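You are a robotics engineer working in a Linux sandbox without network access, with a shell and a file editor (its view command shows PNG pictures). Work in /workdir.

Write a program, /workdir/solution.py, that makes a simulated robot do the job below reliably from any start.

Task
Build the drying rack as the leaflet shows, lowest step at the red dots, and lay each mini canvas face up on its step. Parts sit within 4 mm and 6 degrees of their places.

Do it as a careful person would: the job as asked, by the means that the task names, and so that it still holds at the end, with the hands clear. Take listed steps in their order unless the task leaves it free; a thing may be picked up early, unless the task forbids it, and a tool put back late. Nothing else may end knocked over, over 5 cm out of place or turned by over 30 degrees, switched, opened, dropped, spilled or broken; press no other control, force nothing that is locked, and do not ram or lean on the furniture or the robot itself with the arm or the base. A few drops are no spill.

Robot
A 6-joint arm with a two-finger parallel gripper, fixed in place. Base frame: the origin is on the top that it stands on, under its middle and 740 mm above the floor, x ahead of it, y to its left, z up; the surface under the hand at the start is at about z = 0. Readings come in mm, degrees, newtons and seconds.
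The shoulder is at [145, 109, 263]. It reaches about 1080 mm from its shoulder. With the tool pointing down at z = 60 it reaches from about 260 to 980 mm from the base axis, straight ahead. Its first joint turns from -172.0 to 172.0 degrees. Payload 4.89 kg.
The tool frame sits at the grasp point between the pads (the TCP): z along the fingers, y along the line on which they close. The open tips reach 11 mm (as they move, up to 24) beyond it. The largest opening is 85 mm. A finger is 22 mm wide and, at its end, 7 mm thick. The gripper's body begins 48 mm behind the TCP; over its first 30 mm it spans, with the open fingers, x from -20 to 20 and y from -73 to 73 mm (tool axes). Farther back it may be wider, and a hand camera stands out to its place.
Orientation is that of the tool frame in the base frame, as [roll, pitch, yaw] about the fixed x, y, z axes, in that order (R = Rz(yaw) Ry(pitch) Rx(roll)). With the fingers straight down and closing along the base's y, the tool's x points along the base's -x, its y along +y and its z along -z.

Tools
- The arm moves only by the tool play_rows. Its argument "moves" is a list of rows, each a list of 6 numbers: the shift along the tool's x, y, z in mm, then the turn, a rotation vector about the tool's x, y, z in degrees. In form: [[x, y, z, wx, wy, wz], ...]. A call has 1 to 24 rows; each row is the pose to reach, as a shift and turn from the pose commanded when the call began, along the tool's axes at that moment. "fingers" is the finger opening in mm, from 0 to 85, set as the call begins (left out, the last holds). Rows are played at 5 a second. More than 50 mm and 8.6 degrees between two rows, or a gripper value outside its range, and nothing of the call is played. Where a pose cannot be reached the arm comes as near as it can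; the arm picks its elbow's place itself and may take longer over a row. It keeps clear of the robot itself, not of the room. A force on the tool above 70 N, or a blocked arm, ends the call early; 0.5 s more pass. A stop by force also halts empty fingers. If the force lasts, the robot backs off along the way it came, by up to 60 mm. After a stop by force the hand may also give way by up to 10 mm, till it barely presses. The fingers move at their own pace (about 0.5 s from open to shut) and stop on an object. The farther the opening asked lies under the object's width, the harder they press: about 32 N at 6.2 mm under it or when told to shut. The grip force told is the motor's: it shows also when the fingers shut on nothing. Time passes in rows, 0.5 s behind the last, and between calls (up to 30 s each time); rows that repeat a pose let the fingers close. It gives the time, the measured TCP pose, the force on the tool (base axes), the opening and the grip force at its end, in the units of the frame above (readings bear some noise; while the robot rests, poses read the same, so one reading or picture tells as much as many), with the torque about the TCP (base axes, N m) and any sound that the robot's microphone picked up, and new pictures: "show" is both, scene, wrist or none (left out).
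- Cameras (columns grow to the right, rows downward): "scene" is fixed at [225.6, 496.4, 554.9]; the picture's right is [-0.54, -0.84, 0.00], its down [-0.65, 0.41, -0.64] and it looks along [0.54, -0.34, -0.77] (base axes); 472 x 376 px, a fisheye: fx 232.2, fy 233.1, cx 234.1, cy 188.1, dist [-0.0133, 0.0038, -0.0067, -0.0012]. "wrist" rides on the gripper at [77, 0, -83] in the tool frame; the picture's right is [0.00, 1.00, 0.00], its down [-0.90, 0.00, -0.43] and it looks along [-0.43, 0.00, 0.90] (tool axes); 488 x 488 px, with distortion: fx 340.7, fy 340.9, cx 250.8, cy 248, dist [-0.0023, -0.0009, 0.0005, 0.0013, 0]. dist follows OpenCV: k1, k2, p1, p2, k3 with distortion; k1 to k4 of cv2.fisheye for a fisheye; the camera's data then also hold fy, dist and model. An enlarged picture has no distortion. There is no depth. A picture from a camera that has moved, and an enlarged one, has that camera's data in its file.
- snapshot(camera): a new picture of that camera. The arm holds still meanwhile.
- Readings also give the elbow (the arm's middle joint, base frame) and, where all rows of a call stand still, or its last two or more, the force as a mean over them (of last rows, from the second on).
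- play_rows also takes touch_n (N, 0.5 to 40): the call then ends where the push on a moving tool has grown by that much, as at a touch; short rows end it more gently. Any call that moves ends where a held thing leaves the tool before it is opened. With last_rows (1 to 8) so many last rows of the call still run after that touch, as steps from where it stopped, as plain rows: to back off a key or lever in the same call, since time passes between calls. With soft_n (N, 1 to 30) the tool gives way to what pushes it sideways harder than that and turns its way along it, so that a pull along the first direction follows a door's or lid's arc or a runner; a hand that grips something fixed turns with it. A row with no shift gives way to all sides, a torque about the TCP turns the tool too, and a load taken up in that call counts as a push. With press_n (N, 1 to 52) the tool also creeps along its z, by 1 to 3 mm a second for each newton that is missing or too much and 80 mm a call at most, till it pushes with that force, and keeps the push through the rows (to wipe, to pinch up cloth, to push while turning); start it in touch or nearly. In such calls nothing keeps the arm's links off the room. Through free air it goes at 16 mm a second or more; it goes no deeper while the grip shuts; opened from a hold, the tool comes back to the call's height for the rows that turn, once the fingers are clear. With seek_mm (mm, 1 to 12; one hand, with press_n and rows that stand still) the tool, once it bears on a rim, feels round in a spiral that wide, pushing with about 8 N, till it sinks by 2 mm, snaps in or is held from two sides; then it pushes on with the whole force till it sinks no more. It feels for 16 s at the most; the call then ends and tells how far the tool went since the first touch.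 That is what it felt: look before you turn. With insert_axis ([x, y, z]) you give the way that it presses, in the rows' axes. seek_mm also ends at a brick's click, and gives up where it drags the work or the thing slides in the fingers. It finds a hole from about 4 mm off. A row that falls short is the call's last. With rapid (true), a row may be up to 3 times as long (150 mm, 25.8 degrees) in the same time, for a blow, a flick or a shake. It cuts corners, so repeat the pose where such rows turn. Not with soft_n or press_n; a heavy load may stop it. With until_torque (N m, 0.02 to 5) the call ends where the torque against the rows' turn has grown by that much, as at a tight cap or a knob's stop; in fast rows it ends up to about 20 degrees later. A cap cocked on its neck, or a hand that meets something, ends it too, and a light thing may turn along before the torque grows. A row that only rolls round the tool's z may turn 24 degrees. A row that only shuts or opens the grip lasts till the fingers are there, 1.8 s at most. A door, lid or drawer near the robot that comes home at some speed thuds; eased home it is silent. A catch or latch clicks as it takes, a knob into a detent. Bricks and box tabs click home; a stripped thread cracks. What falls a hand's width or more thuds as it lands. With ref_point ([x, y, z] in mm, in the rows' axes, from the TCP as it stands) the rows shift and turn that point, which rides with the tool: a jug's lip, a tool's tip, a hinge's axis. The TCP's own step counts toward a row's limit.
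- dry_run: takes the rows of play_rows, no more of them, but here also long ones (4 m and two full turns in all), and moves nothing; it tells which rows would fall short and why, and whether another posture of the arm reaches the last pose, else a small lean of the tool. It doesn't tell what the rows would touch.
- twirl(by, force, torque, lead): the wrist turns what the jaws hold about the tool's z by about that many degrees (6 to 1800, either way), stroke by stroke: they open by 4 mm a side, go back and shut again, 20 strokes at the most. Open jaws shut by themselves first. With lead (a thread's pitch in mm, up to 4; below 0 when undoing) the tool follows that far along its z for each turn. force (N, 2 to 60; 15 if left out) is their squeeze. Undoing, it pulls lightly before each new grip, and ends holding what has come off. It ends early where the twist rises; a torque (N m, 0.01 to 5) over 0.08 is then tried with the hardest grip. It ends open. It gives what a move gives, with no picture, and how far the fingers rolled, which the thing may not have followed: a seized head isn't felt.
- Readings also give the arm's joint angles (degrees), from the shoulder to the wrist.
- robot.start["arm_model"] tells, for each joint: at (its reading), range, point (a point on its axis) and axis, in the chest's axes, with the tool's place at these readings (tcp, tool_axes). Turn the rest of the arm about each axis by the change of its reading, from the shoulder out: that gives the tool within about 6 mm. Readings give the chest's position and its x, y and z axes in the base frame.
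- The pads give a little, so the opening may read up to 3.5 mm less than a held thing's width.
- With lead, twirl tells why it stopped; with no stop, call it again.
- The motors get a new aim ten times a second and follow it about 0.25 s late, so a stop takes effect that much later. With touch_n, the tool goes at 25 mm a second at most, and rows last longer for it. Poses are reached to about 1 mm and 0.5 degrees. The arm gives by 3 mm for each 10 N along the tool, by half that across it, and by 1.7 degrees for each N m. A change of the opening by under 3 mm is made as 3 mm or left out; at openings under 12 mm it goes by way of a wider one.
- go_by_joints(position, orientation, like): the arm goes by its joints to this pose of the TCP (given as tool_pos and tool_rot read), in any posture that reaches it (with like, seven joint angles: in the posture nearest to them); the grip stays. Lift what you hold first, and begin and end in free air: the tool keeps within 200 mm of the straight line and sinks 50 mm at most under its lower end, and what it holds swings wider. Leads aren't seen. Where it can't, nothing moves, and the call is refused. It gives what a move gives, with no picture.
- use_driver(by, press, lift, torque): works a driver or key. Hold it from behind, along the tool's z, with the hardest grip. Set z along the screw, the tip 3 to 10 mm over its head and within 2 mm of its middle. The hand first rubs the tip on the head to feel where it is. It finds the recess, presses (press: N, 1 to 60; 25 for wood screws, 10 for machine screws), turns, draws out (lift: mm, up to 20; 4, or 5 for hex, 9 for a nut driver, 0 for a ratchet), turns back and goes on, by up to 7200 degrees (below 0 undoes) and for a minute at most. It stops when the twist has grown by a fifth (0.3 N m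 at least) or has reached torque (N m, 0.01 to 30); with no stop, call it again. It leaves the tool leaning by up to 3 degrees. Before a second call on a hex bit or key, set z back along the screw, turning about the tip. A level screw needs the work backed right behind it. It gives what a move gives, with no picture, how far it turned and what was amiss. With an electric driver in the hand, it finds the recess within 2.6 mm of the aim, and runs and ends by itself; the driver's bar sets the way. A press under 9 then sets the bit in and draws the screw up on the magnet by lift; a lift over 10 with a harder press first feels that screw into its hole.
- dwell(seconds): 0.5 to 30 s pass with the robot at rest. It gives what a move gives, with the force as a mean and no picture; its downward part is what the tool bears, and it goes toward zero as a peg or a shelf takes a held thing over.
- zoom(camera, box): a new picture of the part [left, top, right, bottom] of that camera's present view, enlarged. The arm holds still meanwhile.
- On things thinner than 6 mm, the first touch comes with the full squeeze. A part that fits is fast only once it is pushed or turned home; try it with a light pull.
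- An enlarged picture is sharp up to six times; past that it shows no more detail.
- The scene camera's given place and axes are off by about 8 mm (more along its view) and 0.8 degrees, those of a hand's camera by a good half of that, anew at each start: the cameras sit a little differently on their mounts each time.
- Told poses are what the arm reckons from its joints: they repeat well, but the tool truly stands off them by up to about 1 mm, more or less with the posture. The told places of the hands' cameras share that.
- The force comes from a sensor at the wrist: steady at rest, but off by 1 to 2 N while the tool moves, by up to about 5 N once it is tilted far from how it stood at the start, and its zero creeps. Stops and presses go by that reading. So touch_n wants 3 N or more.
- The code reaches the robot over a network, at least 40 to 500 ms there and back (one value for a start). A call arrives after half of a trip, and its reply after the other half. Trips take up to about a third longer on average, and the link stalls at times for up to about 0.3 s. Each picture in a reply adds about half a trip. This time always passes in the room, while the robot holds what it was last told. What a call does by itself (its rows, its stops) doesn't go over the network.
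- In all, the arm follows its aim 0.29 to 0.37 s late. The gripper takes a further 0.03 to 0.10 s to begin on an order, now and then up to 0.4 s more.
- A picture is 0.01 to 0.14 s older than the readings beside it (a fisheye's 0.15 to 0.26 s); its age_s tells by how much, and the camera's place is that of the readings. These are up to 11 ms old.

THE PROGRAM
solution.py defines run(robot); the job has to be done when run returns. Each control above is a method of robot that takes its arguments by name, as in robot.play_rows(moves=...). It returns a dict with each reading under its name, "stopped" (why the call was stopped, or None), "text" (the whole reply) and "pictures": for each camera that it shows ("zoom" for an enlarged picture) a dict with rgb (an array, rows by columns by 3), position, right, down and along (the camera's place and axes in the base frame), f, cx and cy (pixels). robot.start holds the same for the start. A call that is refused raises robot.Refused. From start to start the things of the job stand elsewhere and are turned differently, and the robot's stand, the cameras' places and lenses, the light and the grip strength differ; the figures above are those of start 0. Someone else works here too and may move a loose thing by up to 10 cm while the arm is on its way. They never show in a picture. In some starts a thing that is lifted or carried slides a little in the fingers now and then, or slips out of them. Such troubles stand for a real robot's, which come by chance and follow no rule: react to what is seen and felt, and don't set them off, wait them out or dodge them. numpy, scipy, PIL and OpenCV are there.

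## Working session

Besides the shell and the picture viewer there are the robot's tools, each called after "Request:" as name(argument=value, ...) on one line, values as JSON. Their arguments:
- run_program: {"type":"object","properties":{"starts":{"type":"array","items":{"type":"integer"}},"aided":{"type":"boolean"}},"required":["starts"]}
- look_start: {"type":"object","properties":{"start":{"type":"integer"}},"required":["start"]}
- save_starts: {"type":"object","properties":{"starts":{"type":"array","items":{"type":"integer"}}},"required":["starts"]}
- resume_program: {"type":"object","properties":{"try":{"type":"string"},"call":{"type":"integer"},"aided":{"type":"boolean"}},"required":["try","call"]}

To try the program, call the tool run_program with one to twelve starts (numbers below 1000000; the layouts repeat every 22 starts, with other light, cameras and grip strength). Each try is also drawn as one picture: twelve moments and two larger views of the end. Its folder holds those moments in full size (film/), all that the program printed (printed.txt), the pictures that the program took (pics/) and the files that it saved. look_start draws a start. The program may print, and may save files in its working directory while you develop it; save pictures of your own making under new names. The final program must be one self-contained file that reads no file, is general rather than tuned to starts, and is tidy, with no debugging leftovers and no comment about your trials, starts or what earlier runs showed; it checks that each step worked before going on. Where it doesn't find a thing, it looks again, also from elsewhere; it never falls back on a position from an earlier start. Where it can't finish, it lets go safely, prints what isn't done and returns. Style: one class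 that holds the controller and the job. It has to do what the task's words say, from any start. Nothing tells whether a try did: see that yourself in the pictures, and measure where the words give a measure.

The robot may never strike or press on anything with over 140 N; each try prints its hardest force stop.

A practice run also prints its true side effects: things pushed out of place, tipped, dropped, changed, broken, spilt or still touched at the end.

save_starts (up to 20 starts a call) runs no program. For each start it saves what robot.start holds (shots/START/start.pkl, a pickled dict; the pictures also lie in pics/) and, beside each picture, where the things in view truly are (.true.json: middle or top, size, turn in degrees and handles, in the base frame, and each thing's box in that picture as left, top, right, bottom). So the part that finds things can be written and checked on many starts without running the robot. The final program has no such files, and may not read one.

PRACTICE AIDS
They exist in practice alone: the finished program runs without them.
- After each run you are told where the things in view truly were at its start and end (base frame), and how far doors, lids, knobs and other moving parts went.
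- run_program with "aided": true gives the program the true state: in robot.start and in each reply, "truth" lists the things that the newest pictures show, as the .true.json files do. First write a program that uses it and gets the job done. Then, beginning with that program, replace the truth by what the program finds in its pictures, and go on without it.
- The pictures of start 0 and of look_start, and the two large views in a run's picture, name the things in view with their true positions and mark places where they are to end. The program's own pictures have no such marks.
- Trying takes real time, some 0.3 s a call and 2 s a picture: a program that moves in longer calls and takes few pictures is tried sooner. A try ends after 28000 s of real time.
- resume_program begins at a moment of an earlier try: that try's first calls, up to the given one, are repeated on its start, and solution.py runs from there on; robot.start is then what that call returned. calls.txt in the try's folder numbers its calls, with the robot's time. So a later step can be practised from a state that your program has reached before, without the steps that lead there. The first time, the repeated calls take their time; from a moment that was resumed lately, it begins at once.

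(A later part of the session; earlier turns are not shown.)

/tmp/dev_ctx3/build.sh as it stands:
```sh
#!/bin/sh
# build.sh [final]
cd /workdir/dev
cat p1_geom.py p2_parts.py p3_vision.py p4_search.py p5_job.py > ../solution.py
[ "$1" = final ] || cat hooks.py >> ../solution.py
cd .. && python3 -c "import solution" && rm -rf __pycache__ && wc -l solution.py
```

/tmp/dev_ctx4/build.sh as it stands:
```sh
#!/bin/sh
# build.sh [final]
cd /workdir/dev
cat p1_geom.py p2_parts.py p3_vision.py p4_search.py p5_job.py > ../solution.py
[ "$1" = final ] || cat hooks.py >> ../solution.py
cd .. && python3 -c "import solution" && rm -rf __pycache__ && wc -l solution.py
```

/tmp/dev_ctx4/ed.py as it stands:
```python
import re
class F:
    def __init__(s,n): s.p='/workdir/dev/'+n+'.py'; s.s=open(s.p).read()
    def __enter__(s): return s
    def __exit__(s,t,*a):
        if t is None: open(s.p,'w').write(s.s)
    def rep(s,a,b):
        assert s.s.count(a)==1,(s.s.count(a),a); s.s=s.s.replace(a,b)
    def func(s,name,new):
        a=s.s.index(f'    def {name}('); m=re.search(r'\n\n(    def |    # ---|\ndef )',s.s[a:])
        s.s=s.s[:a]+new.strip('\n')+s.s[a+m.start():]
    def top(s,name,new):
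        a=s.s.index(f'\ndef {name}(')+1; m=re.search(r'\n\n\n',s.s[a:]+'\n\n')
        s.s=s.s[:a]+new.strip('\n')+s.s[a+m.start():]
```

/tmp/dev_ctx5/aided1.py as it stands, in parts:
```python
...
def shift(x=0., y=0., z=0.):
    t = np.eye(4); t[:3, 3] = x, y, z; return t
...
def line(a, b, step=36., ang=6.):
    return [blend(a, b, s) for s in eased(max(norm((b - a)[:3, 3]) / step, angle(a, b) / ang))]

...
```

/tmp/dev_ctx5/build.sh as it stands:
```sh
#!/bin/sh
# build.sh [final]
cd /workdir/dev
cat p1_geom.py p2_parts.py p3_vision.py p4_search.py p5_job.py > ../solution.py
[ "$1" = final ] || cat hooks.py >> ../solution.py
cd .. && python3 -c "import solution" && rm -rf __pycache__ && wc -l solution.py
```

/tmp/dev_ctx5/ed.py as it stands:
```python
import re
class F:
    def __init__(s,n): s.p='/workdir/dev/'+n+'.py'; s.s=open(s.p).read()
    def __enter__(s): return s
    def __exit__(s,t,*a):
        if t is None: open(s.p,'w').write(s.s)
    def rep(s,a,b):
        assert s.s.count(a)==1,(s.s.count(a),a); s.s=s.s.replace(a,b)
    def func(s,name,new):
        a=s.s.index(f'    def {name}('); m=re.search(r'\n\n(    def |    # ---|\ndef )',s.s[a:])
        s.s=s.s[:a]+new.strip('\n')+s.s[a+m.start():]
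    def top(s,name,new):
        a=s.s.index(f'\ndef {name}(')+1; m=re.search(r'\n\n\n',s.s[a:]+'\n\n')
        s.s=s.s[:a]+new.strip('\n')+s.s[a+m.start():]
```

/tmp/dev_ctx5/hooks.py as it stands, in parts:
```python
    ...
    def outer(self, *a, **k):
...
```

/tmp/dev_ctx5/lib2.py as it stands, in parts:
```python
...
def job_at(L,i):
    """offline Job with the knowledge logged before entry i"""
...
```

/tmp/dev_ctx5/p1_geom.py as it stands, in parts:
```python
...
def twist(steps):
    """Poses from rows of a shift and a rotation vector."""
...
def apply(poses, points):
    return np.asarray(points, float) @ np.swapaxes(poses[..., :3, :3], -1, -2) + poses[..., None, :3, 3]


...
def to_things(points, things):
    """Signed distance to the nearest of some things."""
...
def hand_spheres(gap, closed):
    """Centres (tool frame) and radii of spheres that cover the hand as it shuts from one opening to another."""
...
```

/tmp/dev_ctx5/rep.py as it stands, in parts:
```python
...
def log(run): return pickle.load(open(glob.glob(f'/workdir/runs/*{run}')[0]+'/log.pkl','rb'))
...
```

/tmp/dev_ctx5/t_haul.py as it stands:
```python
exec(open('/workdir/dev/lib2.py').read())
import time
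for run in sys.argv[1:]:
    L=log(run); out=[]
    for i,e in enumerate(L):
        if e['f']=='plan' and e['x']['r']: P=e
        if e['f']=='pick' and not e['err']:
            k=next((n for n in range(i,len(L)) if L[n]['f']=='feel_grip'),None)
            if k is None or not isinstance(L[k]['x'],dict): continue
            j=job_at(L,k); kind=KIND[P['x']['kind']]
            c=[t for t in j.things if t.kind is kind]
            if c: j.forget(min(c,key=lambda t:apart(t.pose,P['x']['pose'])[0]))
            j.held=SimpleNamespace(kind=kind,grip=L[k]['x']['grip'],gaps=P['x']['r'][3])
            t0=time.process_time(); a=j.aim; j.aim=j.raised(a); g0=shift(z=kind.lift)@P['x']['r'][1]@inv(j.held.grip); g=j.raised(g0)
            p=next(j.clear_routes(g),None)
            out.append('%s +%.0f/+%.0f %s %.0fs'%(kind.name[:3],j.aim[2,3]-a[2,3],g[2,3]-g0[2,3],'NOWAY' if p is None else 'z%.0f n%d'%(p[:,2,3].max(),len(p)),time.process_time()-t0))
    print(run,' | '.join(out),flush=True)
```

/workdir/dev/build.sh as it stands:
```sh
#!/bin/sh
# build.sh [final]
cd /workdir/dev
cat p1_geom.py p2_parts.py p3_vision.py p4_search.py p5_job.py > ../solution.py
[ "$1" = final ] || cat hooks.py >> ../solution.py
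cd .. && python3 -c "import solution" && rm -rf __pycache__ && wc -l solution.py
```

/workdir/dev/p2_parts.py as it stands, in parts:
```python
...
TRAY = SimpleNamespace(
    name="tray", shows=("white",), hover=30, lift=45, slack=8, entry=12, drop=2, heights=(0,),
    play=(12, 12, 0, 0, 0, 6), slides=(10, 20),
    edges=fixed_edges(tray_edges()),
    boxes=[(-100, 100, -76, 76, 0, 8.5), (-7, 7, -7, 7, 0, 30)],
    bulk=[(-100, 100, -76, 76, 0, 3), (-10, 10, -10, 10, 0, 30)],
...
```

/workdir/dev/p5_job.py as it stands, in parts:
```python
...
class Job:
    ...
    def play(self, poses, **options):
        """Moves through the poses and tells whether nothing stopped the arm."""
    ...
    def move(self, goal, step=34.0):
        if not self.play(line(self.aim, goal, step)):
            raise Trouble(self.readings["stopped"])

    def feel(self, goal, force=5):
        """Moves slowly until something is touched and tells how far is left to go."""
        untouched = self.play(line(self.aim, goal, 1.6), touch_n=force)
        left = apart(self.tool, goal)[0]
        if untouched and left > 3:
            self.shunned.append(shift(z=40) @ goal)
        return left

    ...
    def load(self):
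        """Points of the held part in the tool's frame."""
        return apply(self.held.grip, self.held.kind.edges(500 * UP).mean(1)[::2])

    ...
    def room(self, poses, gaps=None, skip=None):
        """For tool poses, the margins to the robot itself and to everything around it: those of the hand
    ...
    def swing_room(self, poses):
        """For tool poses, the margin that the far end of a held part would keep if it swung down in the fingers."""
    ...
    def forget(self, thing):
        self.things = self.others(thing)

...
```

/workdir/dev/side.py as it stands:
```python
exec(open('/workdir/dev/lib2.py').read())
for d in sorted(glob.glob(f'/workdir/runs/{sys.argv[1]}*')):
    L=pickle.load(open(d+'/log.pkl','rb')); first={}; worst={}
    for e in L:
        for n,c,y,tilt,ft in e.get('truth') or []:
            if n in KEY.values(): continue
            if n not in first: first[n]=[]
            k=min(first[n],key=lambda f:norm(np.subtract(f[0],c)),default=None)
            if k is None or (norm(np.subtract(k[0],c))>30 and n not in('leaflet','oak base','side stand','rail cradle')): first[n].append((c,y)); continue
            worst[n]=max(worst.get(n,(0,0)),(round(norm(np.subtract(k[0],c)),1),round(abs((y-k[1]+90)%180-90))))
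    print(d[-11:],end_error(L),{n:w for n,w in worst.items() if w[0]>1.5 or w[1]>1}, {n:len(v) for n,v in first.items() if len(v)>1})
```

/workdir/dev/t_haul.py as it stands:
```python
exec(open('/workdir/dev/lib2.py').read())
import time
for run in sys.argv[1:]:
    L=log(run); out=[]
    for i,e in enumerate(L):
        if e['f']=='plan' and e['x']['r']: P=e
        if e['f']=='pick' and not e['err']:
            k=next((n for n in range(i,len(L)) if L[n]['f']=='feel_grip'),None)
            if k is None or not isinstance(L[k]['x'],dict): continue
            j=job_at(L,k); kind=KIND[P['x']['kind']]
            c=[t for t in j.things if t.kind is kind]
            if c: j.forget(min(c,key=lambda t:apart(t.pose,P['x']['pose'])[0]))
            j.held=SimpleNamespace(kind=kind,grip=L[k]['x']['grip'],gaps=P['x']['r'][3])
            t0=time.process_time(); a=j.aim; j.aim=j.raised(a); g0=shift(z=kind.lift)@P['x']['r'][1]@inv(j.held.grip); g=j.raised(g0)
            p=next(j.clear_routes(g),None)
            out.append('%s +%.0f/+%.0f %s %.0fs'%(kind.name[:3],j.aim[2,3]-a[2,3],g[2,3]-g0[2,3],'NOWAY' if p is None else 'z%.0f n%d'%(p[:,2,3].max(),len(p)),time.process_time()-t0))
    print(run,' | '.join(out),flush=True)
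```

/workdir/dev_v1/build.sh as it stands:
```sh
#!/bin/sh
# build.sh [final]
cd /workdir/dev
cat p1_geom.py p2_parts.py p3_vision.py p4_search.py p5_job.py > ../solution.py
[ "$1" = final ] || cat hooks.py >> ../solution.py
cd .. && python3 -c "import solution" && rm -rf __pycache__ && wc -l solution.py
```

```bash
cd /workdir; python3 dev/side.py 041; python3 dev/rep.py b 041 | cut -c1-900
```

```text
041_start72 END 12 seen worst 1.5 magenta canvas {} {'canvas peg': 4}
041_start73 END 12 seen worst 1.5 violet canvas {} {}
041_start74 END 12 seen worst 1.2 rail {} {}
041_start75 END 12 seen worst 1.2 rail {} {'canvas peg': 4}
041_start76 END 12 seen worst 1.5 magenta canvas {} {'canvas peg': 3}
041_start77 END 12 seen worst 1.2 rail {} {'canvas peg': 4}
041_start78 END 12 seen worst 1.5 magenta canvas {} {'canvas peg': 3}
041_start79 END 12 seen worst 1.4 tray {} {'canvas peg': 4}
041_start80 END 12 seen worst 2.0 violet canvas {} {'canvas peg': 4}
041_start81 END 12 seen worst 1.4 tray {} {'canvas peg': 2}
041_start82 END 12 seen worst 1.1 violet canvas {} {'canvas peg': 3}
041_start83 END 12 seen worst 1.2 violet canvas {'oak base': (np.float64(41.0), 0)} {}
041_start72 t992 END 12 seen worst 1.5 magenta canvas side. (hand q0.43/0.51 [-1.9 -0.6 0.7 p1.2 y0.0]). z-0.8 | mage <<642 the magenta canvas is not where it was')>> | mage rec.. z-0.5
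041_start73 t868 END 12 seen worst 1.5 violet canvas mage <<641 the magenta canvas is not where it was')>> | mage rec.. z-0.8
041_start74 t850 END 12 seen worst 1.2 rail side.. z11.1
041_start75 t974 END 12 seen worst 1.2 rail side.. z10.5 | mage. <<652 the magenta canvas slipped out')>> | mage rec.. z0.1 | viol. <<783 the violet canvas slipped out')>> | viol rec.. z0.3
041_start76 t860 END 12 seen worst 1.5 magenta canvas side.. z9.0
041_start77 t1020 END 12 seen worst 1.2 rail tray. <<168 the tray slipped out')>> | tray rec.. z-0.0 | gree <<676 the green canvas is not where it was')>> | gree rec. (hand q0.44/0.72 [-0.5 -0.0 1.1 p4.8 y-0.2]). z-0.4 | mage. (hand q0.46/0.70 [0.1 0.7 0.8 p0.3 y0.4]). z-0.4
041_start78 t1110 END 12 seen worst 1.5 magenta canvas side. (hand q0.45/0.53 [1.0 -0.7 -1.2 p-0.0 y-0.3]). z-1.4 | side. (hand q0.38/0.48 [0.7 -0.5 -2.3 p0.8 y0.1]) (hand q0.00/0.00 [1.5 -0.5 -1.2 p0.1 y0.3]). z-2.0 | rail. (hand q0.43/0.55 [-0.3 -0.5 -5.3 p-7.0 y-0.1])...... z34.7 <<590 the rail does not go down in its place')>> | rail (hand q0.49/0.60 [-1.0 1.2 -1.4 p3.3 y0.2]). z1.3.. z-0.7
041_start79 t762 END 12 seen worst 1.4 tray 
041_start80 t1031 END 12 seen worst 2.0 violet canvas side.. z10.9 | rail. (hand q0.18/0.31 [-2.2 -1.0 -0.1 p-16.8 y-0.2]). z0.1 | viol. (hand q0.67/0.86 [1.2 -1.1 -0.6 p-3.9 y-0.2]). z-0.4 <<742 >>
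041_start81 t918 END 12 seen worst 1.4 tray side. (hand q0.47/0.56 [-1.2 0.0 1.5 p1.0 y-0.1]). z-0.1 | viol. <<690 the violet canvas slipped out')>> | viol rec.. z0.1
041_start82 t847 END 12 seen worst 1.1 violet canvas gree. (hand q0.53/0.84 [-0.0 -0.4 -0.4 p-3.7 y0.3]). z-0.1
041_start83 t1496 END 12 seen worst 1.2 violet canvas tray... (hand q0.20/0.55 [-0.6 -0.4 49.1 p-18.5 y-2.6])...... z45.5 <<238 the tray does not go down in its place')>> | tray z58.5.. rec.. z-1.0 | viol. <<857 the violet canvas is not where it was')>> | viol rec. <<921 the violet canvas is not where it was')>> | viol rec. (hand q0.26/0.50 [3.3 -2.2 -7.5 p9.4 y-2.5]) <<979 the violet canvas slid in the fingers')>> | viol...... z3.7 <<1041 the violet canvas is not where it was')>> | viol rec.. z0.1
```

```bash
cd /workdir; python3 dev/rep.py 041_start83 130 300 | cut -c1-200 | grep -v "search\|hunt" | head -70
```

```text
133  fit magenta canvas [20, 21] q0.69 moved [ 1.9 -0.4  0.  -0.   0.  -3.1] [-0.9 0.2 -0.5 p0.0 y-0.1]
134 INSPECT t119 call 73 cpu1 
145  fit violet canvas [22, 23] q0.61 moved [ 4.6 -3.9 -0.   0.   0.  -1.4] [0.8 0.5 -0.5 p0.0 y-0.4]
146 INSPECT t131 call 79 cpu1 
147  play {'fingers': 0} left [ 0.  -0.2  0. ] gap 0.0 [-1.2, -1.5, -0.5]  
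152  play {'touch_n': 5} left [ 0.3 -0.3 -0.3] gap 0.0 [0.3, 0.5, 0.0]  
153  play {'touch_n': 30} left [-2.3  2.5  0. ] gap 0.0 [-6.7, 8.0, 2.4]  
166 SLIDE_BASE t173 call 98 cpu1 
167 PLAN tray True grip [ -2.2   0.  -32.2   0.   10.    0. ] to [ 296.3 -202.1   28.9   -0.    -0.1  -45.1] cpu0
168  play {'fingers': 42} left [ 0.   0.1 -0.1] gap 41.5 [-0.7, -0.8, -0.2]  
174  fit tray [26] q0.49 moved [-0.4 -0.1  0.  -0.  -0.   0.1] [-0.2 -1.1 0.0 p-0.0 y0.3]
175  fit tray [26] q0.32 moved [-0.1 -0.1  0.   0.  -0.   0. ] [-13.3 -1.2 0.0 p-0.0 y0.3]
177  play {'touch_n': 5} left [-0.1  0.3  0.1] gap 41.5 [-0.5, -0.3, -0.5]  
178  play {'fingers': 15} left [-0.1  0.3 -0.1] gap 22.1 [-0.2, -0.7, -0.8]  
182  fit tray [27] q0.59 moved [-0.3 -0.1  0.8  0.   0.1  0.1] [-0.1 -0.5 0.8 p0.2 y0.0]
183  fit tray [27] q0.63 moved [-0.4 -0.   0.9 -0.   0.3  0.1] [-0.2 -0.5 0.8 p0.4 y0.0]
190  fit tray [28] q0.20 moved [ 0.9 -0.6 -1.2 -0.  -0.1  0. ] [1.6 -1.0 43.9 p-0.1 y-2.5]
191  fit tray [28] q0.55 moved [ -1.3   0.2   4.1   0.1 -18.5   0.2] [-0.5 -0.2 49.1 p-18.5 y-2.4]
195  play {'touch_n': 5} left [ 0.3 -0.3 15.9] gap 22.1 [-0.7, -0.8, 0.9] stopped in row 4: the force on the tool  
198  fit tray [29] q0.51 moved [ 1.6  0.2 -0.5 -0.1 -0.9 -0.3] [-2.0 0.1 10.5 p-1.0 y-2.4]
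199  fit tray [29] q0.54 moved [ 3.6  0.2 -1.   0.  -4.5 -0.1] [-0.1 0.0 10.1 p-4.6 y-2.2]
202  play {'touch_n': 5} left [-0.1 -0.1 15.7] gap 22.1 [-0.5, -0.9, 0.8] stopped in row 5: the force on the tool  
205  fit tray [30] q0.50 moved [-0.1  0.1  0.  -0.1  0.  -0. ] [-1.3 0.4 9.3 p0.0 y-2.2]
206  fit tray [30] q0.50 moved [ 2.8  0.3 -0.2  0.2 -5.5  0.3] [1.5 0.5 9.0 p-5.5 y-1.9]
209  play {'touch_n': 5} left [-0.3  0.6 15.4] gap 22.1 [-0.4, -0.7, 0.2] stopped in row 5: the force on the tool  
212  fit tray [31] q0.53 moved [ 2.5  0.2 -0.7 -0.1 -4.9 -0.1] [1.4 0.1 9.6 p-4.8 y-2.2]
213  fit tray [31] q0.53 moved [ 2.5  0.2 -0.5 -0.1 -5.  -0.1] [1.4 0.1 9.8 p-4.9 y-2.2]
217  play {'touch_n': 5} left [ 0.1 -0.1 11.8] gap 22.1 [0.6, -0.9, 0.3] stopped in row 7: the force on the tool  
220  fit tray [32] q0.48 moved [ 1.1  0.3 -0.4  0.2 -3.3  0.2] [1.7 0.1 6.2 p-3.2 y-1.7]
221  fit tray [32] q0.49 moved [ 1.1  0.2  0.2  0.1 -3.5  0.2] [1.8 -0.1 6.8 p-3.3 y-1.7]
224  play {'touch_n': 5} left [ 0.1 -0.  11.5] gap 22.1 [0.1, -1.6, 0.8] stopped in row 7: the force on the tool  
227  fit tray [33] q0.50 moved [-0.5  0.2 -0.3 -0.1 -0.3 -0.1] [0.0 -0.6 6.6 p-0.2 y-1.9]
228  fit tray [33] q0.48 moved [ 0.6 -0.2 -7.6 -0.1 -3.9 -0. ] [1.2 -1.1 -0.7 p-3.7 y-1.8]
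231  play {'touch_n': 5} left [-0.6  0.2 11. ] gap 22.1 [-0.5, -1.0, 0.7] stopped in row 8: the force on the tool  
234  fit tray [34] q0.45 moved [ 1.4  0.4  0.3  0.2 -2.9  0.3] [1.5 0.1 6.4 p-3.0 y-1.7]
235  fit tray [34] q0.51 moved [ 1.4  0.2 -5.7  0.1 -4.1 -0.1] [1.5 -0.2 0.4 p-4.3 y-2.0]
237 SEAT t244 call 138 cpu1  False [ 0.6 -2.1 45.5]
238 DO t244 call 138 cpu2 Trouble('the tray does not go down in its place')
240  fit tray [35] q0.48 moved [ 0.1  0.4  0.5  0.2 -0.1  0.2] [1.6 0.1 7.0 p-3.1 y-1.8]
241  fit tray [35] q0.49 moved [ 0.9  0.  -5.4 -0.1 -0.9  0. ] [2.7 -0.3 1.1 p-3.9 y-2.0]
248  fit tray [36] q0.44 moved [ 0.   0.2  0.2  0.  -0.   0.1] [0.7 -0.2 12.0 p0.1 y-2.6]
249  fit tray [36] q0.46 moved [-0.4  0.3 -6.6  0.1 -1.2  0. ] [0.4 -0.2 5.2 p-1.1 y-2.7]
251  play {} left [ 1.5 -7.8 46.3] gap 22.1 [0.3, -2.0, 3.1] stopped in row 11: the force on the tool 
252 SEAT t255 call 144 cpu0 Trouble('stopped in row 11: the force on the tool passed its limit at 70 N (the readings are from after the stop); the commanded pose is now the measured one') None [ 1.1 -
258  play {'touch_n': 4} left [ 0.5 -0.6  7.3] gap 22.1 [0.5, 0.2, -0.5] stopped in row 17: the force on the tool 
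259  play {'touch_n': 15} left [ 0.4 -0.   3. ] gap 22.1 [0.3, -0.4, 4.4]  
260  play {'fingers': 42} left [0.  0.  0.1] gap 42.0 [0.2, 0.0, -0.4]  
290  fit tray [39, 40, 41, 42] q0.58 moved [ 8.1  3.4 -8.4  0.  -0.  -0. ] [0.5 0.2 0.9 p-0.0 y-0.1]
291  fit tray [39, 40, 41, 42] q0.58 moved [ 0.1  3.4 -8.4  0.  -0.  -0. ] [0.5 0.2 0.9 p-0.0 y-0.1]
```

```bash
cd /workdir; python3 dev/rep.py 041_start78 530 640 | cut -c1-200 | grep -v "search\|hunt" | head -70
```

```text
530  play {'touch_n': 5} left [0.8 0.2 0. ] gap 25.1 [-0.1, 0.0, 0.4]  
531  play {'fingers': 4.699999999999999} left [0.8 0.3 0.2] gap 11.6 [0.1, -0.4, 0.3]  
535  fit rail [65] q0.60 moved [ 0.8  0.4 -0.6  0.  -0.  -0. ] [-0.7 1.0 -0.3 p0.1 y-0.1]
536  fit rail [65] q0.62 moved [ 1.   0.4 -0.5  0.   0.9 -0. ] [-0.6 1.0 -0.2 p1.0 y-0.1]
543  fit rail [66] q0.43 moved [-1.9  0.1  0.8  0.   0.1  0.3] [-0.1 -0.4 0.7 p0.3 y0.2]
544  fit rail [66] q0.55 moved [-2.1  0.6 -5.2  0.  -7.3 -0.2] [-0.3 0.1 -5.3 p-7.0 y-0.3]
548  play {'touch_n': 5} left [0.3 0.4 1.6] gap 11.6 [-0.9, 0.1, 2.5]  
551  fit rail [67] q0.57 moved [-0.1  0.6  0.3 -0.  -0.1 -0.1] [-1.7 -0.1 -5.7 p0.3 y-0.5]
552  fit rail [67] q0.56 moved [-0.2  0.5  2.3 -0.   1.2 -0.1] [-1.7 -0.1 -3.7 p1.6 y-0.4]
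555  play {'touch_n': 5} left [0.8 0.2 1. ] gap 11.6 [-1.1, -0.1, 2.9]  
558  fit rail [68] q0.53 moved [ 0.4  0.6 -1.  -0.  -2.2 -0.2] [-0.6 0.2 -6.3 p-2.2 y-0.5]
559  fit rail [68] q0.53 moved [ 0.2  0.6  1.3 -0.  -0.5 -0.2] [-0.8 0.2 -4.0 p-0.5 y-0.5]
562  play {'touch_n': 5} left [0.3 0.7 1. ] gap 11.6 [-0.8, 0.3, 3.5]  
565  fit rail [69] q0.51 moved [-0.2  0.6  0.5 -0.  -0.1 -0.2] [-0.7 0.2 -5.7 p-0.0 y-0.4]
566  fit rail [69] q0.52 moved [ 0.   0.5  3.3 -0.   0.4 -0.2] [-0.5 0.1 -3.0 p0.4 y-0.4]
569  play {'touch_n': 5} left [0.3 0.4 1.3] gap 11.6 [-0.6, -0.1, 2.7]  
572  fit rail [70] q0.51 moved [ 0.   0.6 -0.1 -0.  -0.7 -0.2] [-0.8 0.2 -5.7 p-0.7 y-0.4]
573  fit rail [70] q0.50 moved [ 0.1  0.4  4.4 -0.   1.5 -0.1] [-0.7 -0.0 -1.2 p1.5 y-0.3]
576  play {'touch_n': 5} left [0.8 0.6 1.5] gap 11.6 [-0.4, 0.4, 3.8]  
579  fit rail [71] q0.52 moved [ 0.1  0.6 -0.4 -0.  -1.  -0.2] [-1.5 0.7 -6.3 p-0.5 y-0.4]
580  fit rail [71] q0.53 moved [-0.   0.6  0.8 -0.  -0.1 -0.2] [-1.6 0.7 -5.2 p0.4 y-0.4]
583  play {'touch_n': 5} left [-0.2  0.6  1.2] gap 11.6 [-1.4, 0.0, 3.7]  
586  fit rail [72] q0.49 moved [ 0.   0.6 -0.3 -0.  -1.1 -0.2] [-1.3 0.3 -5.7 p-1.1 y-0.4]
587  fit rail [72] q0.49 moved [ 0.   0.5  3.  -0.   0.4 -0.2] [-1.3 0.2 -2.5 p0.4 y-0.4]
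589 SEAT t780 call 337 cpu2  False [ 1.  -0.1 34.7]
590 DO t780 call 337 cpu6 Trouble('the rail does not go down in its place')
592  fit rail [73] q0.50 moved [ 0.   0.7  0.  -0.   0.1 -0.2] [-1.2 0.3 -5.7 p-1.0 y-0.5]
593  fit rail [73] q0.48 moved [ 0.   0.5  4.7 -0.   2.7 -0.1] [-1.3 0.1 -1.0 p1.7 y-0.4]
600  fit rail [74] q0.49 moved [ 0.1  0.6  0.6 -0.   0.1 -0.2] [-0.9 1.8 -5.8 p0.4 y-0.0]
601  fit rail [74] q0.60 moved [ 0.   0.5  5.  -0.   3.  -0.1] [-1.0 1.7 -1.4 p3.3 y0.1]
604  play {'touch_n': 5} left [-0.6 -0.   6.3] gap 11.6 [-0.3, 0.1, 0.9] stopped in row 12: the force on the tool 
605 SEAT t804 call 345 cpu0  True [-0.7 -0.1  1.3]
606  play {'fingers': 25} left [ 0.   0.  -0.1] gap 25.1 [0.1, 0.1, 0.0]  
618  fit rail [75, 76] q0.52 moved [-0.6 -0.8 -0.   0.   0.  -0.2] [-1.1 -0.2 -0.5 p0.0 y-0.4]
619  fit rail [75, 76] q0.52 moved [-0.6 -0.8 -0.1  0.  -0.1 -0.2] [-1.1 -0.2 -0.5 p-0.1 y-0.4]
620  fit rail [75, 76] q0.51 moved [ 3.9 -0.   0.  -0.  -0.  -0. ] [-1.2 -0.2 -0.5 p0.0 y-0.4]
621  fit rail [75, 76] q0.52 moved [-1.3 -0.6  0.3  0.   0.1 -0.2] [-1.0 0.1 -0.1 p0.1 y-0.4]
622  fit rail [75, 76] q0.52 moved [-1.4 -0.6  0.9  0.   0.2 -0.2] [-1.1 0.0 0.4 p0.2 y-0.4]
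623  fit rail [75, 76] q0.52 moved [-4. -0.  0. -0.  0. -0.] [-1.1 0.1 -0.1 p0.1 y-0.4]
624  fit rail [75, 76] q0.57 moved [-0.5  0.   0.3 -0.  -0.  -0.3] [-1.3 -0.3 -0.1 p-0.0 y-0.5]
625  fit rail [75, 76] q0.57 moved [-0.5  0.   0.6  0.  -0.1 -0.3] [-1.3 -0.3 0.2 p-0.1 y-0.5]
626  fit rail [75, 76] q0.57 moved [ 4. -0.  0. -0. -0. -0.] [-1.3 -0.3 -0.1 p-0.0 y-0.5]
627  fit rail [75, 76] q0.59 moved [-1.3 -0.1  0.2  0.  -0.  -0.3] [-1.2 -0.4 -0.2 p-0.0 y-0.5]
628  fit rail [75, 76] q0.59 moved [-1.5 -0.1  0.5  0.  -0.2 -0.3] [-1.4 -0.4 0.0 p-0.2 y-0.5]
629  fit rail [75, 76] q0.59 moved [-4. -0.  0. -0. -0. -0.] [-1.2 -0.5 -0.2 p-0.0 y-0.6]
630  fit rail [75, 76] q0.61 moved [-0.7  0.1  0.2  0.  -0.  -0.3] [-1.8 -0.2 -0.3 p-0.0 y-0.6]
631  fit rail [75, 76] q0.61 moved [-0.8  0.1  0.3 -0.  -0.1 -0.3] [-1.9 -0.2 -0.2 p-0.1 y-0.6]
632  fit rail [75, 76] q0.61 moved [-4.  0.  0. -0. -0. -0.] [-1.8 -0.2 -0.3 p-0.0 y-0.6]
634 PLAN rail True grip [ -12.    -0.   -19.5   -0.    -0.  -180. ] to [398.3  65.8 136.5  -0.    0.   89.8] cpu1
635  play {'fingers': 25} left [-0.1  0.2  0. ] gap 25.1 [0.3, -0.8, 0.1]  
```

```bash
cd /workdir; cat > /tmp/a.py <<'E'
exec(open('/workdir/dev/lib2.py').read())
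L=log('041_start83')
for i in list(range(176,192))+list(range(238,261)):
    e=L[i]
    if e['f']=='play': print(i,'play',e['x']['n'],e['tool'][:3,3],e['tool'][:3,2].round(2),'goal',e['x']['goal'][:3,3],[t[1:] for t in e['truth'] if t[0]=='drip tray'])
j=job_at(L,250)
m=[t for t in j.things if t.kind is TRAY]
if m: j.forget(m[0])
g=[e for e in L[:251] if e['f']=='feel_grip'][-1]
j.held=SimpleNamespace(kind=TRAY,grip=g['x']['grip'],gaps=(42,22)); j.aim=j.tool=g['tool']; j.gap=g['gap']
p=line(j.aim,L[251]['x']['goal'],12)
print(j.room(p)); print(p[:,2,3])
c,r=hand_spheres(j.gap,j.gap); T=L[251]['tool']
for t in j.things:
    d=to_things(apply(T,c),[t])-r; dl=to_things(apply(T,j.load()),[t])
    if min(d.min(),dl.min())<20: print(getattr(t.kind,'name',t.kind.shows),d.min(),c[d.argmin()],dl.min(),apply(T,j.load())[dl.argmin()])
E
python3 /tmp/a.py
```

```text
176 play 3 [  92.5 -298.6   62.2] [-0.1  0.1 -1. ] goal [  92.6 -299.2   62.2] [([92.0, -297.0, 15.0], -137.0, 0, [0.0, 30.0])]
177 play 21 [  92.5 -298.9   32.3] [-0.1  0.1 -1. ] goal [  92.6 -299.2   32.2] [([92.0, -297.0, 15.0], -137.0, 0, [0.0, 30.0])]
178 play 3 [  92.5 -298.9   32.1] [-0.1  0.1 -1. ] goal [  92.6 -299.2   32.2] [([92.0, -297.0, 15.0], -137.0, 0, [0.0, 30.0])]
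179 play 10 [  92.3 -299.1   77.1] [-0.1  0.1 -1. ] goal [  92.6 -299.2   77.2] [([91.0, -297.0, 60.0], -137.0, 0, [45.0, 75.0])]
185 play 6 [  92.4 -299.3  156.6] [-0.1  0.1 -1. ] goal [  92.6 -299.2  157.2] [([90.0, -296.0, 136.0], -134.0, 49, [46.0, 227.0])]
187 play 24 [ 297.9 -204.6  105.4] [-0.1  0.1 -1. ] goal [ 298.  -203.8  105.3] [([296.0, -202.0, 86.0], -133.0, 26, [29.0, 143.0])]
243 play 5 [ 304.  -211.4  159. ] [-0.4  0.4 -0.8] goal [ 303.7 -211.2  158.8] [([296.0, -203.0, 143.0], -133.0, 0, [128.0, 158.0])]
245 play 19 [  99.1 -306.2  148.2] [-0.5  0.5 -0.8] goal [  98.9 -306.   148.5] [([91.0, -297.0, 133.0], -134.0, 3, [113.0, 154.0])]
251 play 12 [ 100.4 -313.8   81.6] [-0.5  0.5 -0.8] goal [  98.9 -306.    35.3] [([91.0, -303.0, 76.0], -135.0, 39, [0.0, 152.0])]
253 play 6 [ 100.5 -313.6  142. ] [-0.5  0.5 -0.8] goal [ 100.4 -313.8  141.6] [([91.0, -303.0, 136.0], -135.0, 39, [60.0, 212.0])]
255 play 47 [698.5 -70.9  97.6] [-0.1  0.1 -1. ] goal [697.8 -68.7  97.2] [([693.0, -64.0, 85.0], -141.0, 8, [56.0, 115.0])]
257 play 3 [697.7 -69.   97.7] [-0.1  0.1 -1. ] goal [697.8 -68.7  97.6] [([692.0, -62.0, 85.0], -141.0, 8, [57.0, 114.0])]
258 play 43 [698.3 -69.3  39.5] [-0.1  0.1 -1. ] goal [697.8 -68.7  32.2] [([692.0, -62.0, 27.0], -141.0, 7, [0.0, 54.0])]
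259 play 24 [698.4 -68.9  35.2] [-0.1  0.1 -1. ] goal [698.  -68.9  32.2] [([692.0, -61.0, 22.0], -141.0, 4, [0.0, 44.0])]
260 play 3 [698.4 -68.9  35.3] [-0.1  0.1 -1. ] goal [698.4 -68.9  35.2] [([692.0, -61.0, 15.0], -141.0, 0, [0.0, 30.0])]
[[ 62.9  62.9  62.9  62.9  62.3  60.6  59.9  58.3  57.3  57.2  57.1  57.1]
 [ 22.7  14.    3.1  -7.7 -11.4  -9.1   1.8  12.7  23.6  23.5  14.9  10.5]]
[143.9 135.2 124.3 113.5 102.6  91.7  80.9  70.   59.2  48.3  39.6  35.3]
('white', 'violet') 68.42878159394576 [10.  17.6 22.7] 0.09236977559240245 [  56.3 -201.9   67.9]
```

```bash
cd /workdir; cat > /tmp/a.py <<'E'
exec(open('/workdir/dev/lib2.py').read())
import os
rows=[]
for d in sorted(glob.glob('/workdir/runs/0[34]*')):
    if not os.path.exists(d+'/log.pkl'): continue
    L=pickle.load(open(d+'/log.pkl','rb')); last=P=None
    for i,e in enumerate(L):
        if e['f']=='look': last=e
        if e['f']=='plan' and e['x']['r']: P=e
        if e['f']=='feel_grip' and isinstance(e['x'],dict) and e['x']['kind']=='rail' and P and last:
            T=e['tool']@e['x']['grip']; c=[t for t in last['truth'] if t[0]=='wooden rail']
            if not c: continue
            t=min(c,key=lambda t:norm(T[:3,3]-t[1]))
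            if norm(T[:3,3]-t[1])>40: continue
            pitch=np.degrees(np.arcsin(np.clip((t[4][1]-t[4][0]-12)/200,0,1)))
            true=apply(inv(e['tool']),[t[1]])[0]; est=e['x']['grip'][:3,3]; nom=inv(P['x']['r'][0])[:3,3]
            rows.append((d[-11:],i,true-nom,pitch,est-true,abs(np.degrees(np.arcsin(T[2,0])))))
print(len(rows))
prev=None
for r in rows:
    if (abs(r[2][2])>2.2 or abs(r[4][2])>2 or r[3]>6) and not (prev and prev[0]==r[0] and r[1]-prev[1]<12): print(r[0],r[1],'true slide',r[2],'pitch %.0f'%r[3],'err',r[4],'est pitch %.0f'%r[5])
    prev=r if (abs(r[2][2])>2.2 or abs(r[4][2])>2 or r[3]>6) else None
E
python3 /tmp/a.py
```

```text
834
/030_start3 597 true slide [-17.9   0.2   9.4] pitch 15 err [12.7 -0.2 -0.1] est pitch 10
/030_start3 658 true slide [17.9  0.2 -1.1] pitch 6 err [-17.8  -0.2   2.3] est pitch 5
/030_start3 713 true slide [15.5 -0.2 -7.5] pitch 29 err [-17.6   0.2 -16.5] est pitch 36
/030_start3 729 true slide [14.7 -0.5 -8.7] pitch 1 err [-13.3   0.5  -0.8] est pitch 6
/030_start3 751 true slide [ 13.3  -0.4 -10.3] pitch 1 err [-10.1   0.4   9.2] est pitch 2
/030_start3 800 true slide [-13.1  -0.4   0.9] pitch 0 err [1.  0.4 4.2] est pitch 4
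035_start29 449 true slide [-8.4 -0.6  3. ] pitch 18 err [-3.6  0.6  1.1] est pitch 14
035_start38 298 true slide [-0.   0.5  0.9] pitch 0 err [-0.7 -0.5 -2.9] est pitch 0
036_start51 539 true slide [-13.2  -0.3  25.5] pitch 61 err [ 13.6   0.3 -25.6] est pitch 0
036_start51 558 true slide [21.2  0.7 30.9] pitch 68 err [-20.8  -0.7 -31. ] est pitch 3
036_start51 820 true slide [-0.  -0.7 -1.6] pitch 6 err [-0.3  0.7  0.9] est pitch 2
036_start51 846 true slide [ 0.2 -0.2 -4.3] pitch 14 err [0.3 0.2 2. ] est pitch 11
036_start54 531 true slide [-19.9   0.5   0.8] pitch 20 err [19.8 -0.5 -1. ] est pitch 1
036_start54 550 true slide [-20.5   1.    0.3] pitch 21 err [20.3 -1.  -0.5] est pitch 0
039_start57 444 true slide [-0.1 -0.7  1.1] pitch 2 err [-0.4  0.7 -2. ] est pitch 0
039_start61 812 true slide [-6.  -0.7  3.9] pitch 9 err [-0.3  0.7 -0.5] est pitch 10
039_start61 913 true slide [-3.8  0.3 19.2] pitch 64 err [  5.4  -0.3 -10.8] est pitch 71
041_start78 545 true slide [-1.  -0.4  0.5] pitch 4 err [-0.3  0.4  5.3] est pitch 7
041_start80 453 true slide [-7.7 -1.   2.3] pitch 17 err [-2.2  1.   0.1] est pitch 17
```

```bash
cd /workdir; cat > /tmp/e.py <<'E'
import sys; sys.path.insert(0,'/workdir/dev')
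from ed import F
with F('p2_parts') as f:
    f.rep("slides=(24, 6)","slides=(24, 3.5)")
with F('p5_job') as f:
    f.func('raised','''
    def raised(self, tool):
        """A tool pose raised until the load is clear even if it swings down, or as far as there is room for that."""
        heights = np.arange(0, 200, 10)
        column = twist(np.outer(heights, np.eye(6)[2])) @ tool
        margins = np.vstack([self.room(column), self.room(column, self.held.gaps)])
        within = np.minimum.accumulate((margins >= np.minimum(margins[:, :1] - 2, 10)).all(0))
        free = np.minimum(margins[1], self.swing_room(column))
        return column[np.argmax(np.where(within, np.minimum(free, 20) - heights / 20, -np.inf))]
''')
    f.rep('''            self.move(shift(z=kind.entry) @ tool, 12)
            self.feel(shift(z=-5) @ tool)
''','''            if self.play(line(self.aim, shift(z=kind.entry) @ tool, 12), touch_n=15):
                self.feel(shift(z=-5) @ tool)
''')
E
python3 /tmp/e.py; python3 dev/t_haul.py 041_start83; python3 dev/rep.py 041_start83 835 1110 | cut -c1-200 | grep -v "search\|hunt" | head -90
```

```text
041_start83 tra +0/+0 z190 n60 12s | tra +0/+0 z270 n31 2s | sid +0/+60 z206 n16 0s | sid +0/+0 z146 n11 0s | rai +90/+60 z270 n53 4s | rai +90/+110 z270 n51 2s | rai +90/+60 z320 n51 4s | rai +90/+70 z320 n52 4s | rai +90/+50 z320 n51 4s | rai +90/+50 z320 n52 5s | gre +70/+90 z311 n48 13s | mag +0/+10 z380 n49 7s | vio +30/+110 z309 n56 10s | vio +50/+90 z327 n50 10s
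837  fit magenta canvas [100, 101] q0.61 moved [-0.8 -0.5 -0.   0.  -0.  -0.4] [-0.6 -0.7 0.3 p-0.0 y-0.5]
838  fit magenta canvas [100, 101] q0.62 moved [-0.8 -0.5 -0.   0.  -0.  -0.4] [-0.7 -0.7 0.3 p-0.0 y-0.5]
839  fit magenta canvas [100, 101] q0.61 moved [ 4.9 -0.  -0.   0.  -0.  -0. ] [-0.7 -0.7 0.3 p-0.0 y-0.5]
841 DO t1028 call 487 cpu9 
842 PLAN violet canvas True grip [  67.1    6.1  -14.7   65.    19.9 -133.2] to [ 347.  -253.   151.4   -0.1   -0.    44.9] cpu0
843  play {'fingers': 85} left [0.1 0.  0.1] gap 85.0 [0.1, -0.6, -0.9]  
849  fit violet canvas [102] q0.67 moved [-0.3  0.2 -0.  -0.   0.   0.1] [0.5 0.7 -0.5 p0.0 y-0.3]
850  fit violet canvas [102] q0.58 moved [ 0.2 -0.  -0.  -0.   0.  -0.1] [-6.4 0.7 -0.5 p0.0 y-0.3]
852  play {'touch_n': 5} left [-0.6  0.3 -0.4] gap 85.0 [-1.0, -1.4, 0.6]  
853  play {'fingers': 43.8} left [-0.2  0.   1.5] gap 56.9 [0.6, -1.1, 6.0]  
854  play {'fingers': 85} left [ 0.4 -0.3  2.4] gap 85.0 [-1.1, -1.9, 0.4]  
856 PICK t1072 call 501 cpu7 Trouble('the violet canvas is not where it was')
857 DO t1072 call 501 cpu7 Trouble('the violet canvas is not where it was')
885  fit violet canvas [105, 106, 107, 108] q0.63 moved [ 6.8  0.5 -4.1  0.   0.  -0.2] [0.8 0.6 -0.1 p0.0 y-0.6]
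886  fit violet canvas [105, 106, 107, 108] q0.63 moved [-1.1  0.5 -4.1  0.   0.  -0.2] [0.8 0.6 -0.2 p0.0 y-0.6]
894  fit violet canvas [105, 106, 107, 108] q0.51 moved [ 1.6 -1.1 -5.5  0.  -0.   0.2] [-7.6 0.7 0.2 p-0.0 y-0.5]
895  fit violet canvas [105, 106, 107, 108] q0.63 moved [ 2.  -1.1 -5.9  0.   0.   0.2] [0.8 0.6 -0.2 p0.0 y-0.6]
904  fit violet canvas [105, 106, 107, 108] q0.63 moved [ 5.9 -1.7  0.   0.   0.  -0.6] [1.0 0.6 -0.5 p0.0 y-0.6]
905 RECOVER cpu22  [(array([-180. , -337.6,    8.5]), 'tilt 0 yaw -178')] truth [([-179.0, -337.0, 9.0], 3.0, 0)]
906 PLAN violet canvas True grip [  68.6    5.2  -13.6   75.8   17.5 -136.7] to [ 347.  -253.   151.4   -0.1   -0.    44.9] cpu0
907  play {'fingers': 85} left [-0.3 -0.3 -0.9] gap 85.0 [-1.5, -1.3, -0.2]  
913  fit violet canvas [109] q0.66 moved [-0.   0.1  0.  -0.   0.   0.1] [1.0 0.6 -0.5 p0.0 y-0.5]
914  fit violet canvas [109] q0.62 moved [-0. -0.  0. -0. -0.  0.] [-20.1 0.8 -0.5 p0.0 y-0.4]
916  play {'touch_n': 5} left [ 0.3 -0.1  0.3] gap 85.0 [-1.8, -1.3, -0.3]  
917  play {'fingers': 43.8} left [ 0.4 -0.3  0.9] gap 54.7 [-0.1, -1.7, 3.6]  
918  play {'fingers': 85} left [ 0.2  0.4 -0.4] gap 85.0 [-1.2, -1.6, -0.2]  
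920 PICK t1192 call 537 cpu7 Trouble('the violet canvas is not where it was')
921 DO t1192 call 537 cpu36 Trouble('the violet canvas is not where it was')
949  fit violet canvas [112, 113, 114, 115] q0.60 moved [ 3.9  0.3 -2.4  0.   0.   0.4] [0.6 1.0 -0.4 p0.0 y0.1]
950  fit violet canvas [112, 113, 114, 115] q0.60 moved [-4.1  0.3 -2.4  0.   0.   0.4] [0.7 1.0 -0.4 p0.0 y0.1]
959  fit violet canvas [112, 113, 114, 115] q0.60 moved [ 3.9  0.5  0.   0.   0.  -0.9] [0.7 1.0 -0.5 p0.0 y0.1]
960 RECOVER cpu12  [(array([-186.6, -323.9,    8.7]), 'tilt 0 yaw 170')] truth [([-186.0, -323.0, 9.0], -10.0, 0)]
961 PLAN violet canvas True grip [  69.4    3.1  -13.6   80.7   10.6 -145.7] to [ 347.  -253.   151.4   -0.1   -0.    44.9] cpu0
962  play {'fingers': 85} left [0. 0. 0.] gap 85.0 [-0.3, -1.8, 0.5]  
968  fit violet canvas [116] q0.67 moved [ 0.8  0.   0.  -0.   0.   0.1] [1.2 1.0 -0.3 p0.4 y0.2]
969  fit violet canvas [116] q0.67 moved [ 4. -0. -0. -0.  0. -0.] [1.1 1.0 -0.3 p0.4 y0.2]
971  play {'touch_n': 5} left [-0.1  0.7  0.3] gap 85.0 [-0.5, -2.2, -0.3]  
972  play {'fingers': 43.8} left [0.1 0.6 0.8] gap 51.6 [-1.6, -2.1, 0.7]  
976  fit violet canvas [117] q0.26 moved [ 1.3  0.2  1.3  0.  -0.2 -0. ] [-3.3 -1.8 2.3 p0.2 y-2.6]
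977  fit violet canvas [117] q0.50 moved [ 8.   1.1 -8.5 -0.1  9.   0.1] [3.4 -1.1 -7.5 p9.4 y-2.4]
979 DO t1287 call 571 cpu25 Trouble('the violet canvas slid in the fingers')
981  fit violet canvas [118] q0.50 moved [ 0.   1.1  0.  -0.1  0.   0.1] [3.4 -1.1 -7.5 p9.4 y-2.4]
982  fit violet canvas [118] q0.45 moved [15.5  1.3  1.4 -0.1 -0.8  0.2] [18.9 -1.6 -8.7 p8.6 y-2.3]
985  fit violet canvas [119] q0.50 moved [ 0.   1.1 -0.  -0.1  0.   0.1] [3.4 -1.2 -7.5 p9.4 y-2.4]
986  fit violet canvas [119] q0.46 moved [15.7  1.3  1.3 -0.1 -0.8  0.2] [19.1 -1.6 -8.7 p8.6 y-2.4]
990  play {'touch_n': 5} left [-0.6  0.   9. ] gap 51.6 [-1.5, -1.8, 0.5] stopped in row 8: the force on the tool  
993  fit violet canvas [120] q0.49 moved [ 0.   0.9 -0.8 -0.   0.7  0. ] [4.8 -1.3 -7.1 p0.9 y-2.0]
994  fit violet canvas [120] q0.48 moved [15.7  1.2  0.4 -0.  -0.1  0.1] [20.4 -1.6 -6.0 p0.1 y-1.9]
997  play {'touch_n': 5} left [0.7 0.5 9.3] gap 51.6 [-2.2, -2.9, 1.0] stopped in row 8: the force on the tool  
1000  fit violet canvas [121] q0.49 moved [ 0.   0.8 -0.1  0.   0.1 -0. ] [4.2 -1.6 -6.9 p0.7 y-2.1]
1001  fit violet canvas [121] q0.48 moved [12.2  1.1  1.6 -0.1 -1.5  0.2] [16.4 -1.8 -5.4 p-0.9 y-2.0]
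1004  play {'touch_n': 5} left [-0.6  0.1  9.3] gap 51.1 [-1.8, -2.3, 1.2] stopped in row 7: the force on the tool  
1007  fit violet canvas [122] q0.48 moved [-0.   0.7 -0.1  0.   0.1 -0. ] [4.3 -1.5 -6.7 p0.5 y-2.0]
1008  fit violet canvas [122] q0.49 moved [15.6  1.   1.1  0.  -0.6  0.1] [20.0 -1.8 -5.7 p-0.2 y-2.0]
1011  play {'touch_n': 5} left [-0.2 -0.3  9.3] gap 51.1 [-1.6, -1.8, 0.8] stopped in row 8: the force on the tool  
1014  fit violet canvas [123] q0.47 moved [ 0.1  0.7 -0.2  0.1  0.2 -0. ] [3.9 -1.5 -6.7 p0.6 y-2.1]
1015  fit violet canvas [123] q0.49 moved [12.4  0.9  1.1 -0.  -1.4  0.1] [16.2 -1.7 -5.5 p-0.9 y-1.9]
1018  play {'touch_n': 5} left [0.4 0.2 9.5] gap 51.1 [-1.7, -1.6, 0.8] stopped in row 7: the force on the tool  
1021  fit violet canvas [124] q0.47 moved [ 0.   0.6 -0.1  0.1  0.1 -0.1] [4.0 -1.0 -6.9 p0.4 y-2.0]
1022  fit violet canvas [124] q0.50 moved [ 0.1  0.7  1.   0.  -1.1  0. ] [4.2 -0.9 -5.8 p-0.8 y-2.0]
1025  play {'touch_n': 5} left [-0.6 -0.3  8.7] gap 51.1 [-1.7, -2.4, 0.6] stopped in row 8: the force on the tool  
1026 SEAT t1326 call 596 cpu1  True [0.1 1.  3.7]
1027  play {'fingers': 85} left [0.1 0.  0. ] gap 85.0 [-2.0, -2.3, 0.8]  
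1030 PLAN violet canvas True grip [  72.5    0.   -12.3   95.4    0.  -152.6] to [ 347.  -253.   151.4   -0.1   -0.    44.9] cpu0
1031  play {'fingers': 61} left [0.4 0.4 0.3] gap 61.2 [-1.5, -2.3, 0.1]  
1037  fit violet canvas [125] q0.46 moved [-0.1  2.5  0.  -0.  -0.   1.5] [3.6 1.2 3.4 p0.4 y-0.5]
1038  fit violet canvas [125] q0.56 moved [-0.1  0.   0.  -0.  -0.   0.1] [-4.5 1.3 3.4 p0.4 y-0.3]
1040 PICK t1342 call 604 cpu0 Trouble('the violet canvas is not where it was')
1041 DO t1342 call 604 cpu1 Trouble('the violet canvas is not where it was')
1069  fit violet canvas [128, 129, 130, 131] q0.63 moved [ 4.7  0.9 -1.6  0.   0.   0.3] [0.7 0.6 -0.6 p0.0 y-0.5]
1070  fit violet canvas [128, 129, 130, 131] q0.63 moved [-3.3  0.9 -1.6  0.   0.   0.3] [0.8 0.6 -0.7 p0.0 y-0.5]
1079  fit violet canvas [128, 129, 130, 131] q0.62 moved [-10.5  -0.5  -0.   -0.   -0.    0.5] [0.7 0.5 -0.5 p-0.0 y179.5]
1080 RECOVER cpu12  [(array([-180.8, -311.3,    8.4]), 'tilt 0 yaw 157')] truth [([-180.0, -311.0, 9.0], -23.0, 0)]
1081 PLAN violet canvas True grip [  57.5    0.   -12.3   95.4    0.  -152.6] to [ 347.  -253.   151.4   -0.1   -0.    44.9] cpu0
1082  play {'fingers': 61} left [0.  0.  0.1] gap 61.2 [-0.5, -1.7, -0.2]  
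1088  fit violet canvas [132] q0.67 moved [ 0.2 -0.1  0.  -0.   0.   0. ] [0.8 0.4 -0.6 p0.3 y-0.4]
1089  fit violet canvas [132] q0.67 moved [ 0. -0. -0. -0. -0.  0.] [-11.2 0.5 -0.5 p0.3 y-0.3]
1091  play {'touch_n': 5} left [ 0.2  0.1 -0.2] gap 61.2 [-1.7, -1.5, 0.9]  
1092  play {'fingers': 43.8} left [ 0.2  0.2 -0.1] gap 50.9 [-0.7, -1.3, 1.0]  
1096  fit violet canvas [133] q0.60 moved [ 0.3 -0.1  0.4  0.1 -0.2 -0.1] [0.3 1.0 -0.3 p0.3 y-0.1]
1097  fit violet canvas [133] q0.63 moved [ 0.5 -0.1 -0.1  0.1 -0.7 -0.1] [0.5 1.0 -0.9 p-0.2 y-0.2]
1104  fit violet canvas [134] q0.69 moved [-0.  -0.1 -0.2  0.1 -0.1 -0.1] [-0.4 -0.4 0.2 p-0.5 y-0.1]
1105  fit violet canvas [134] q0.74 moved [ 0.2 -0.1 -1.   0.1 -0.7 -0.1] [-0.2 -0.4 -0.6 p-1.2 y-0.1]
1108  play {'touch_n': 5} left [ 0.2 -0.6  4.8] gap 50.9 [2.2, -1.4, -0.3] stopped in row 11: the force on the tool 
1109 SEAT t1473 call 648 cpu0  True [-0.  -0.3  0.1]
```

```bash
cd /workdir; dev/build.sh
```

```text
1760 solution.py
```

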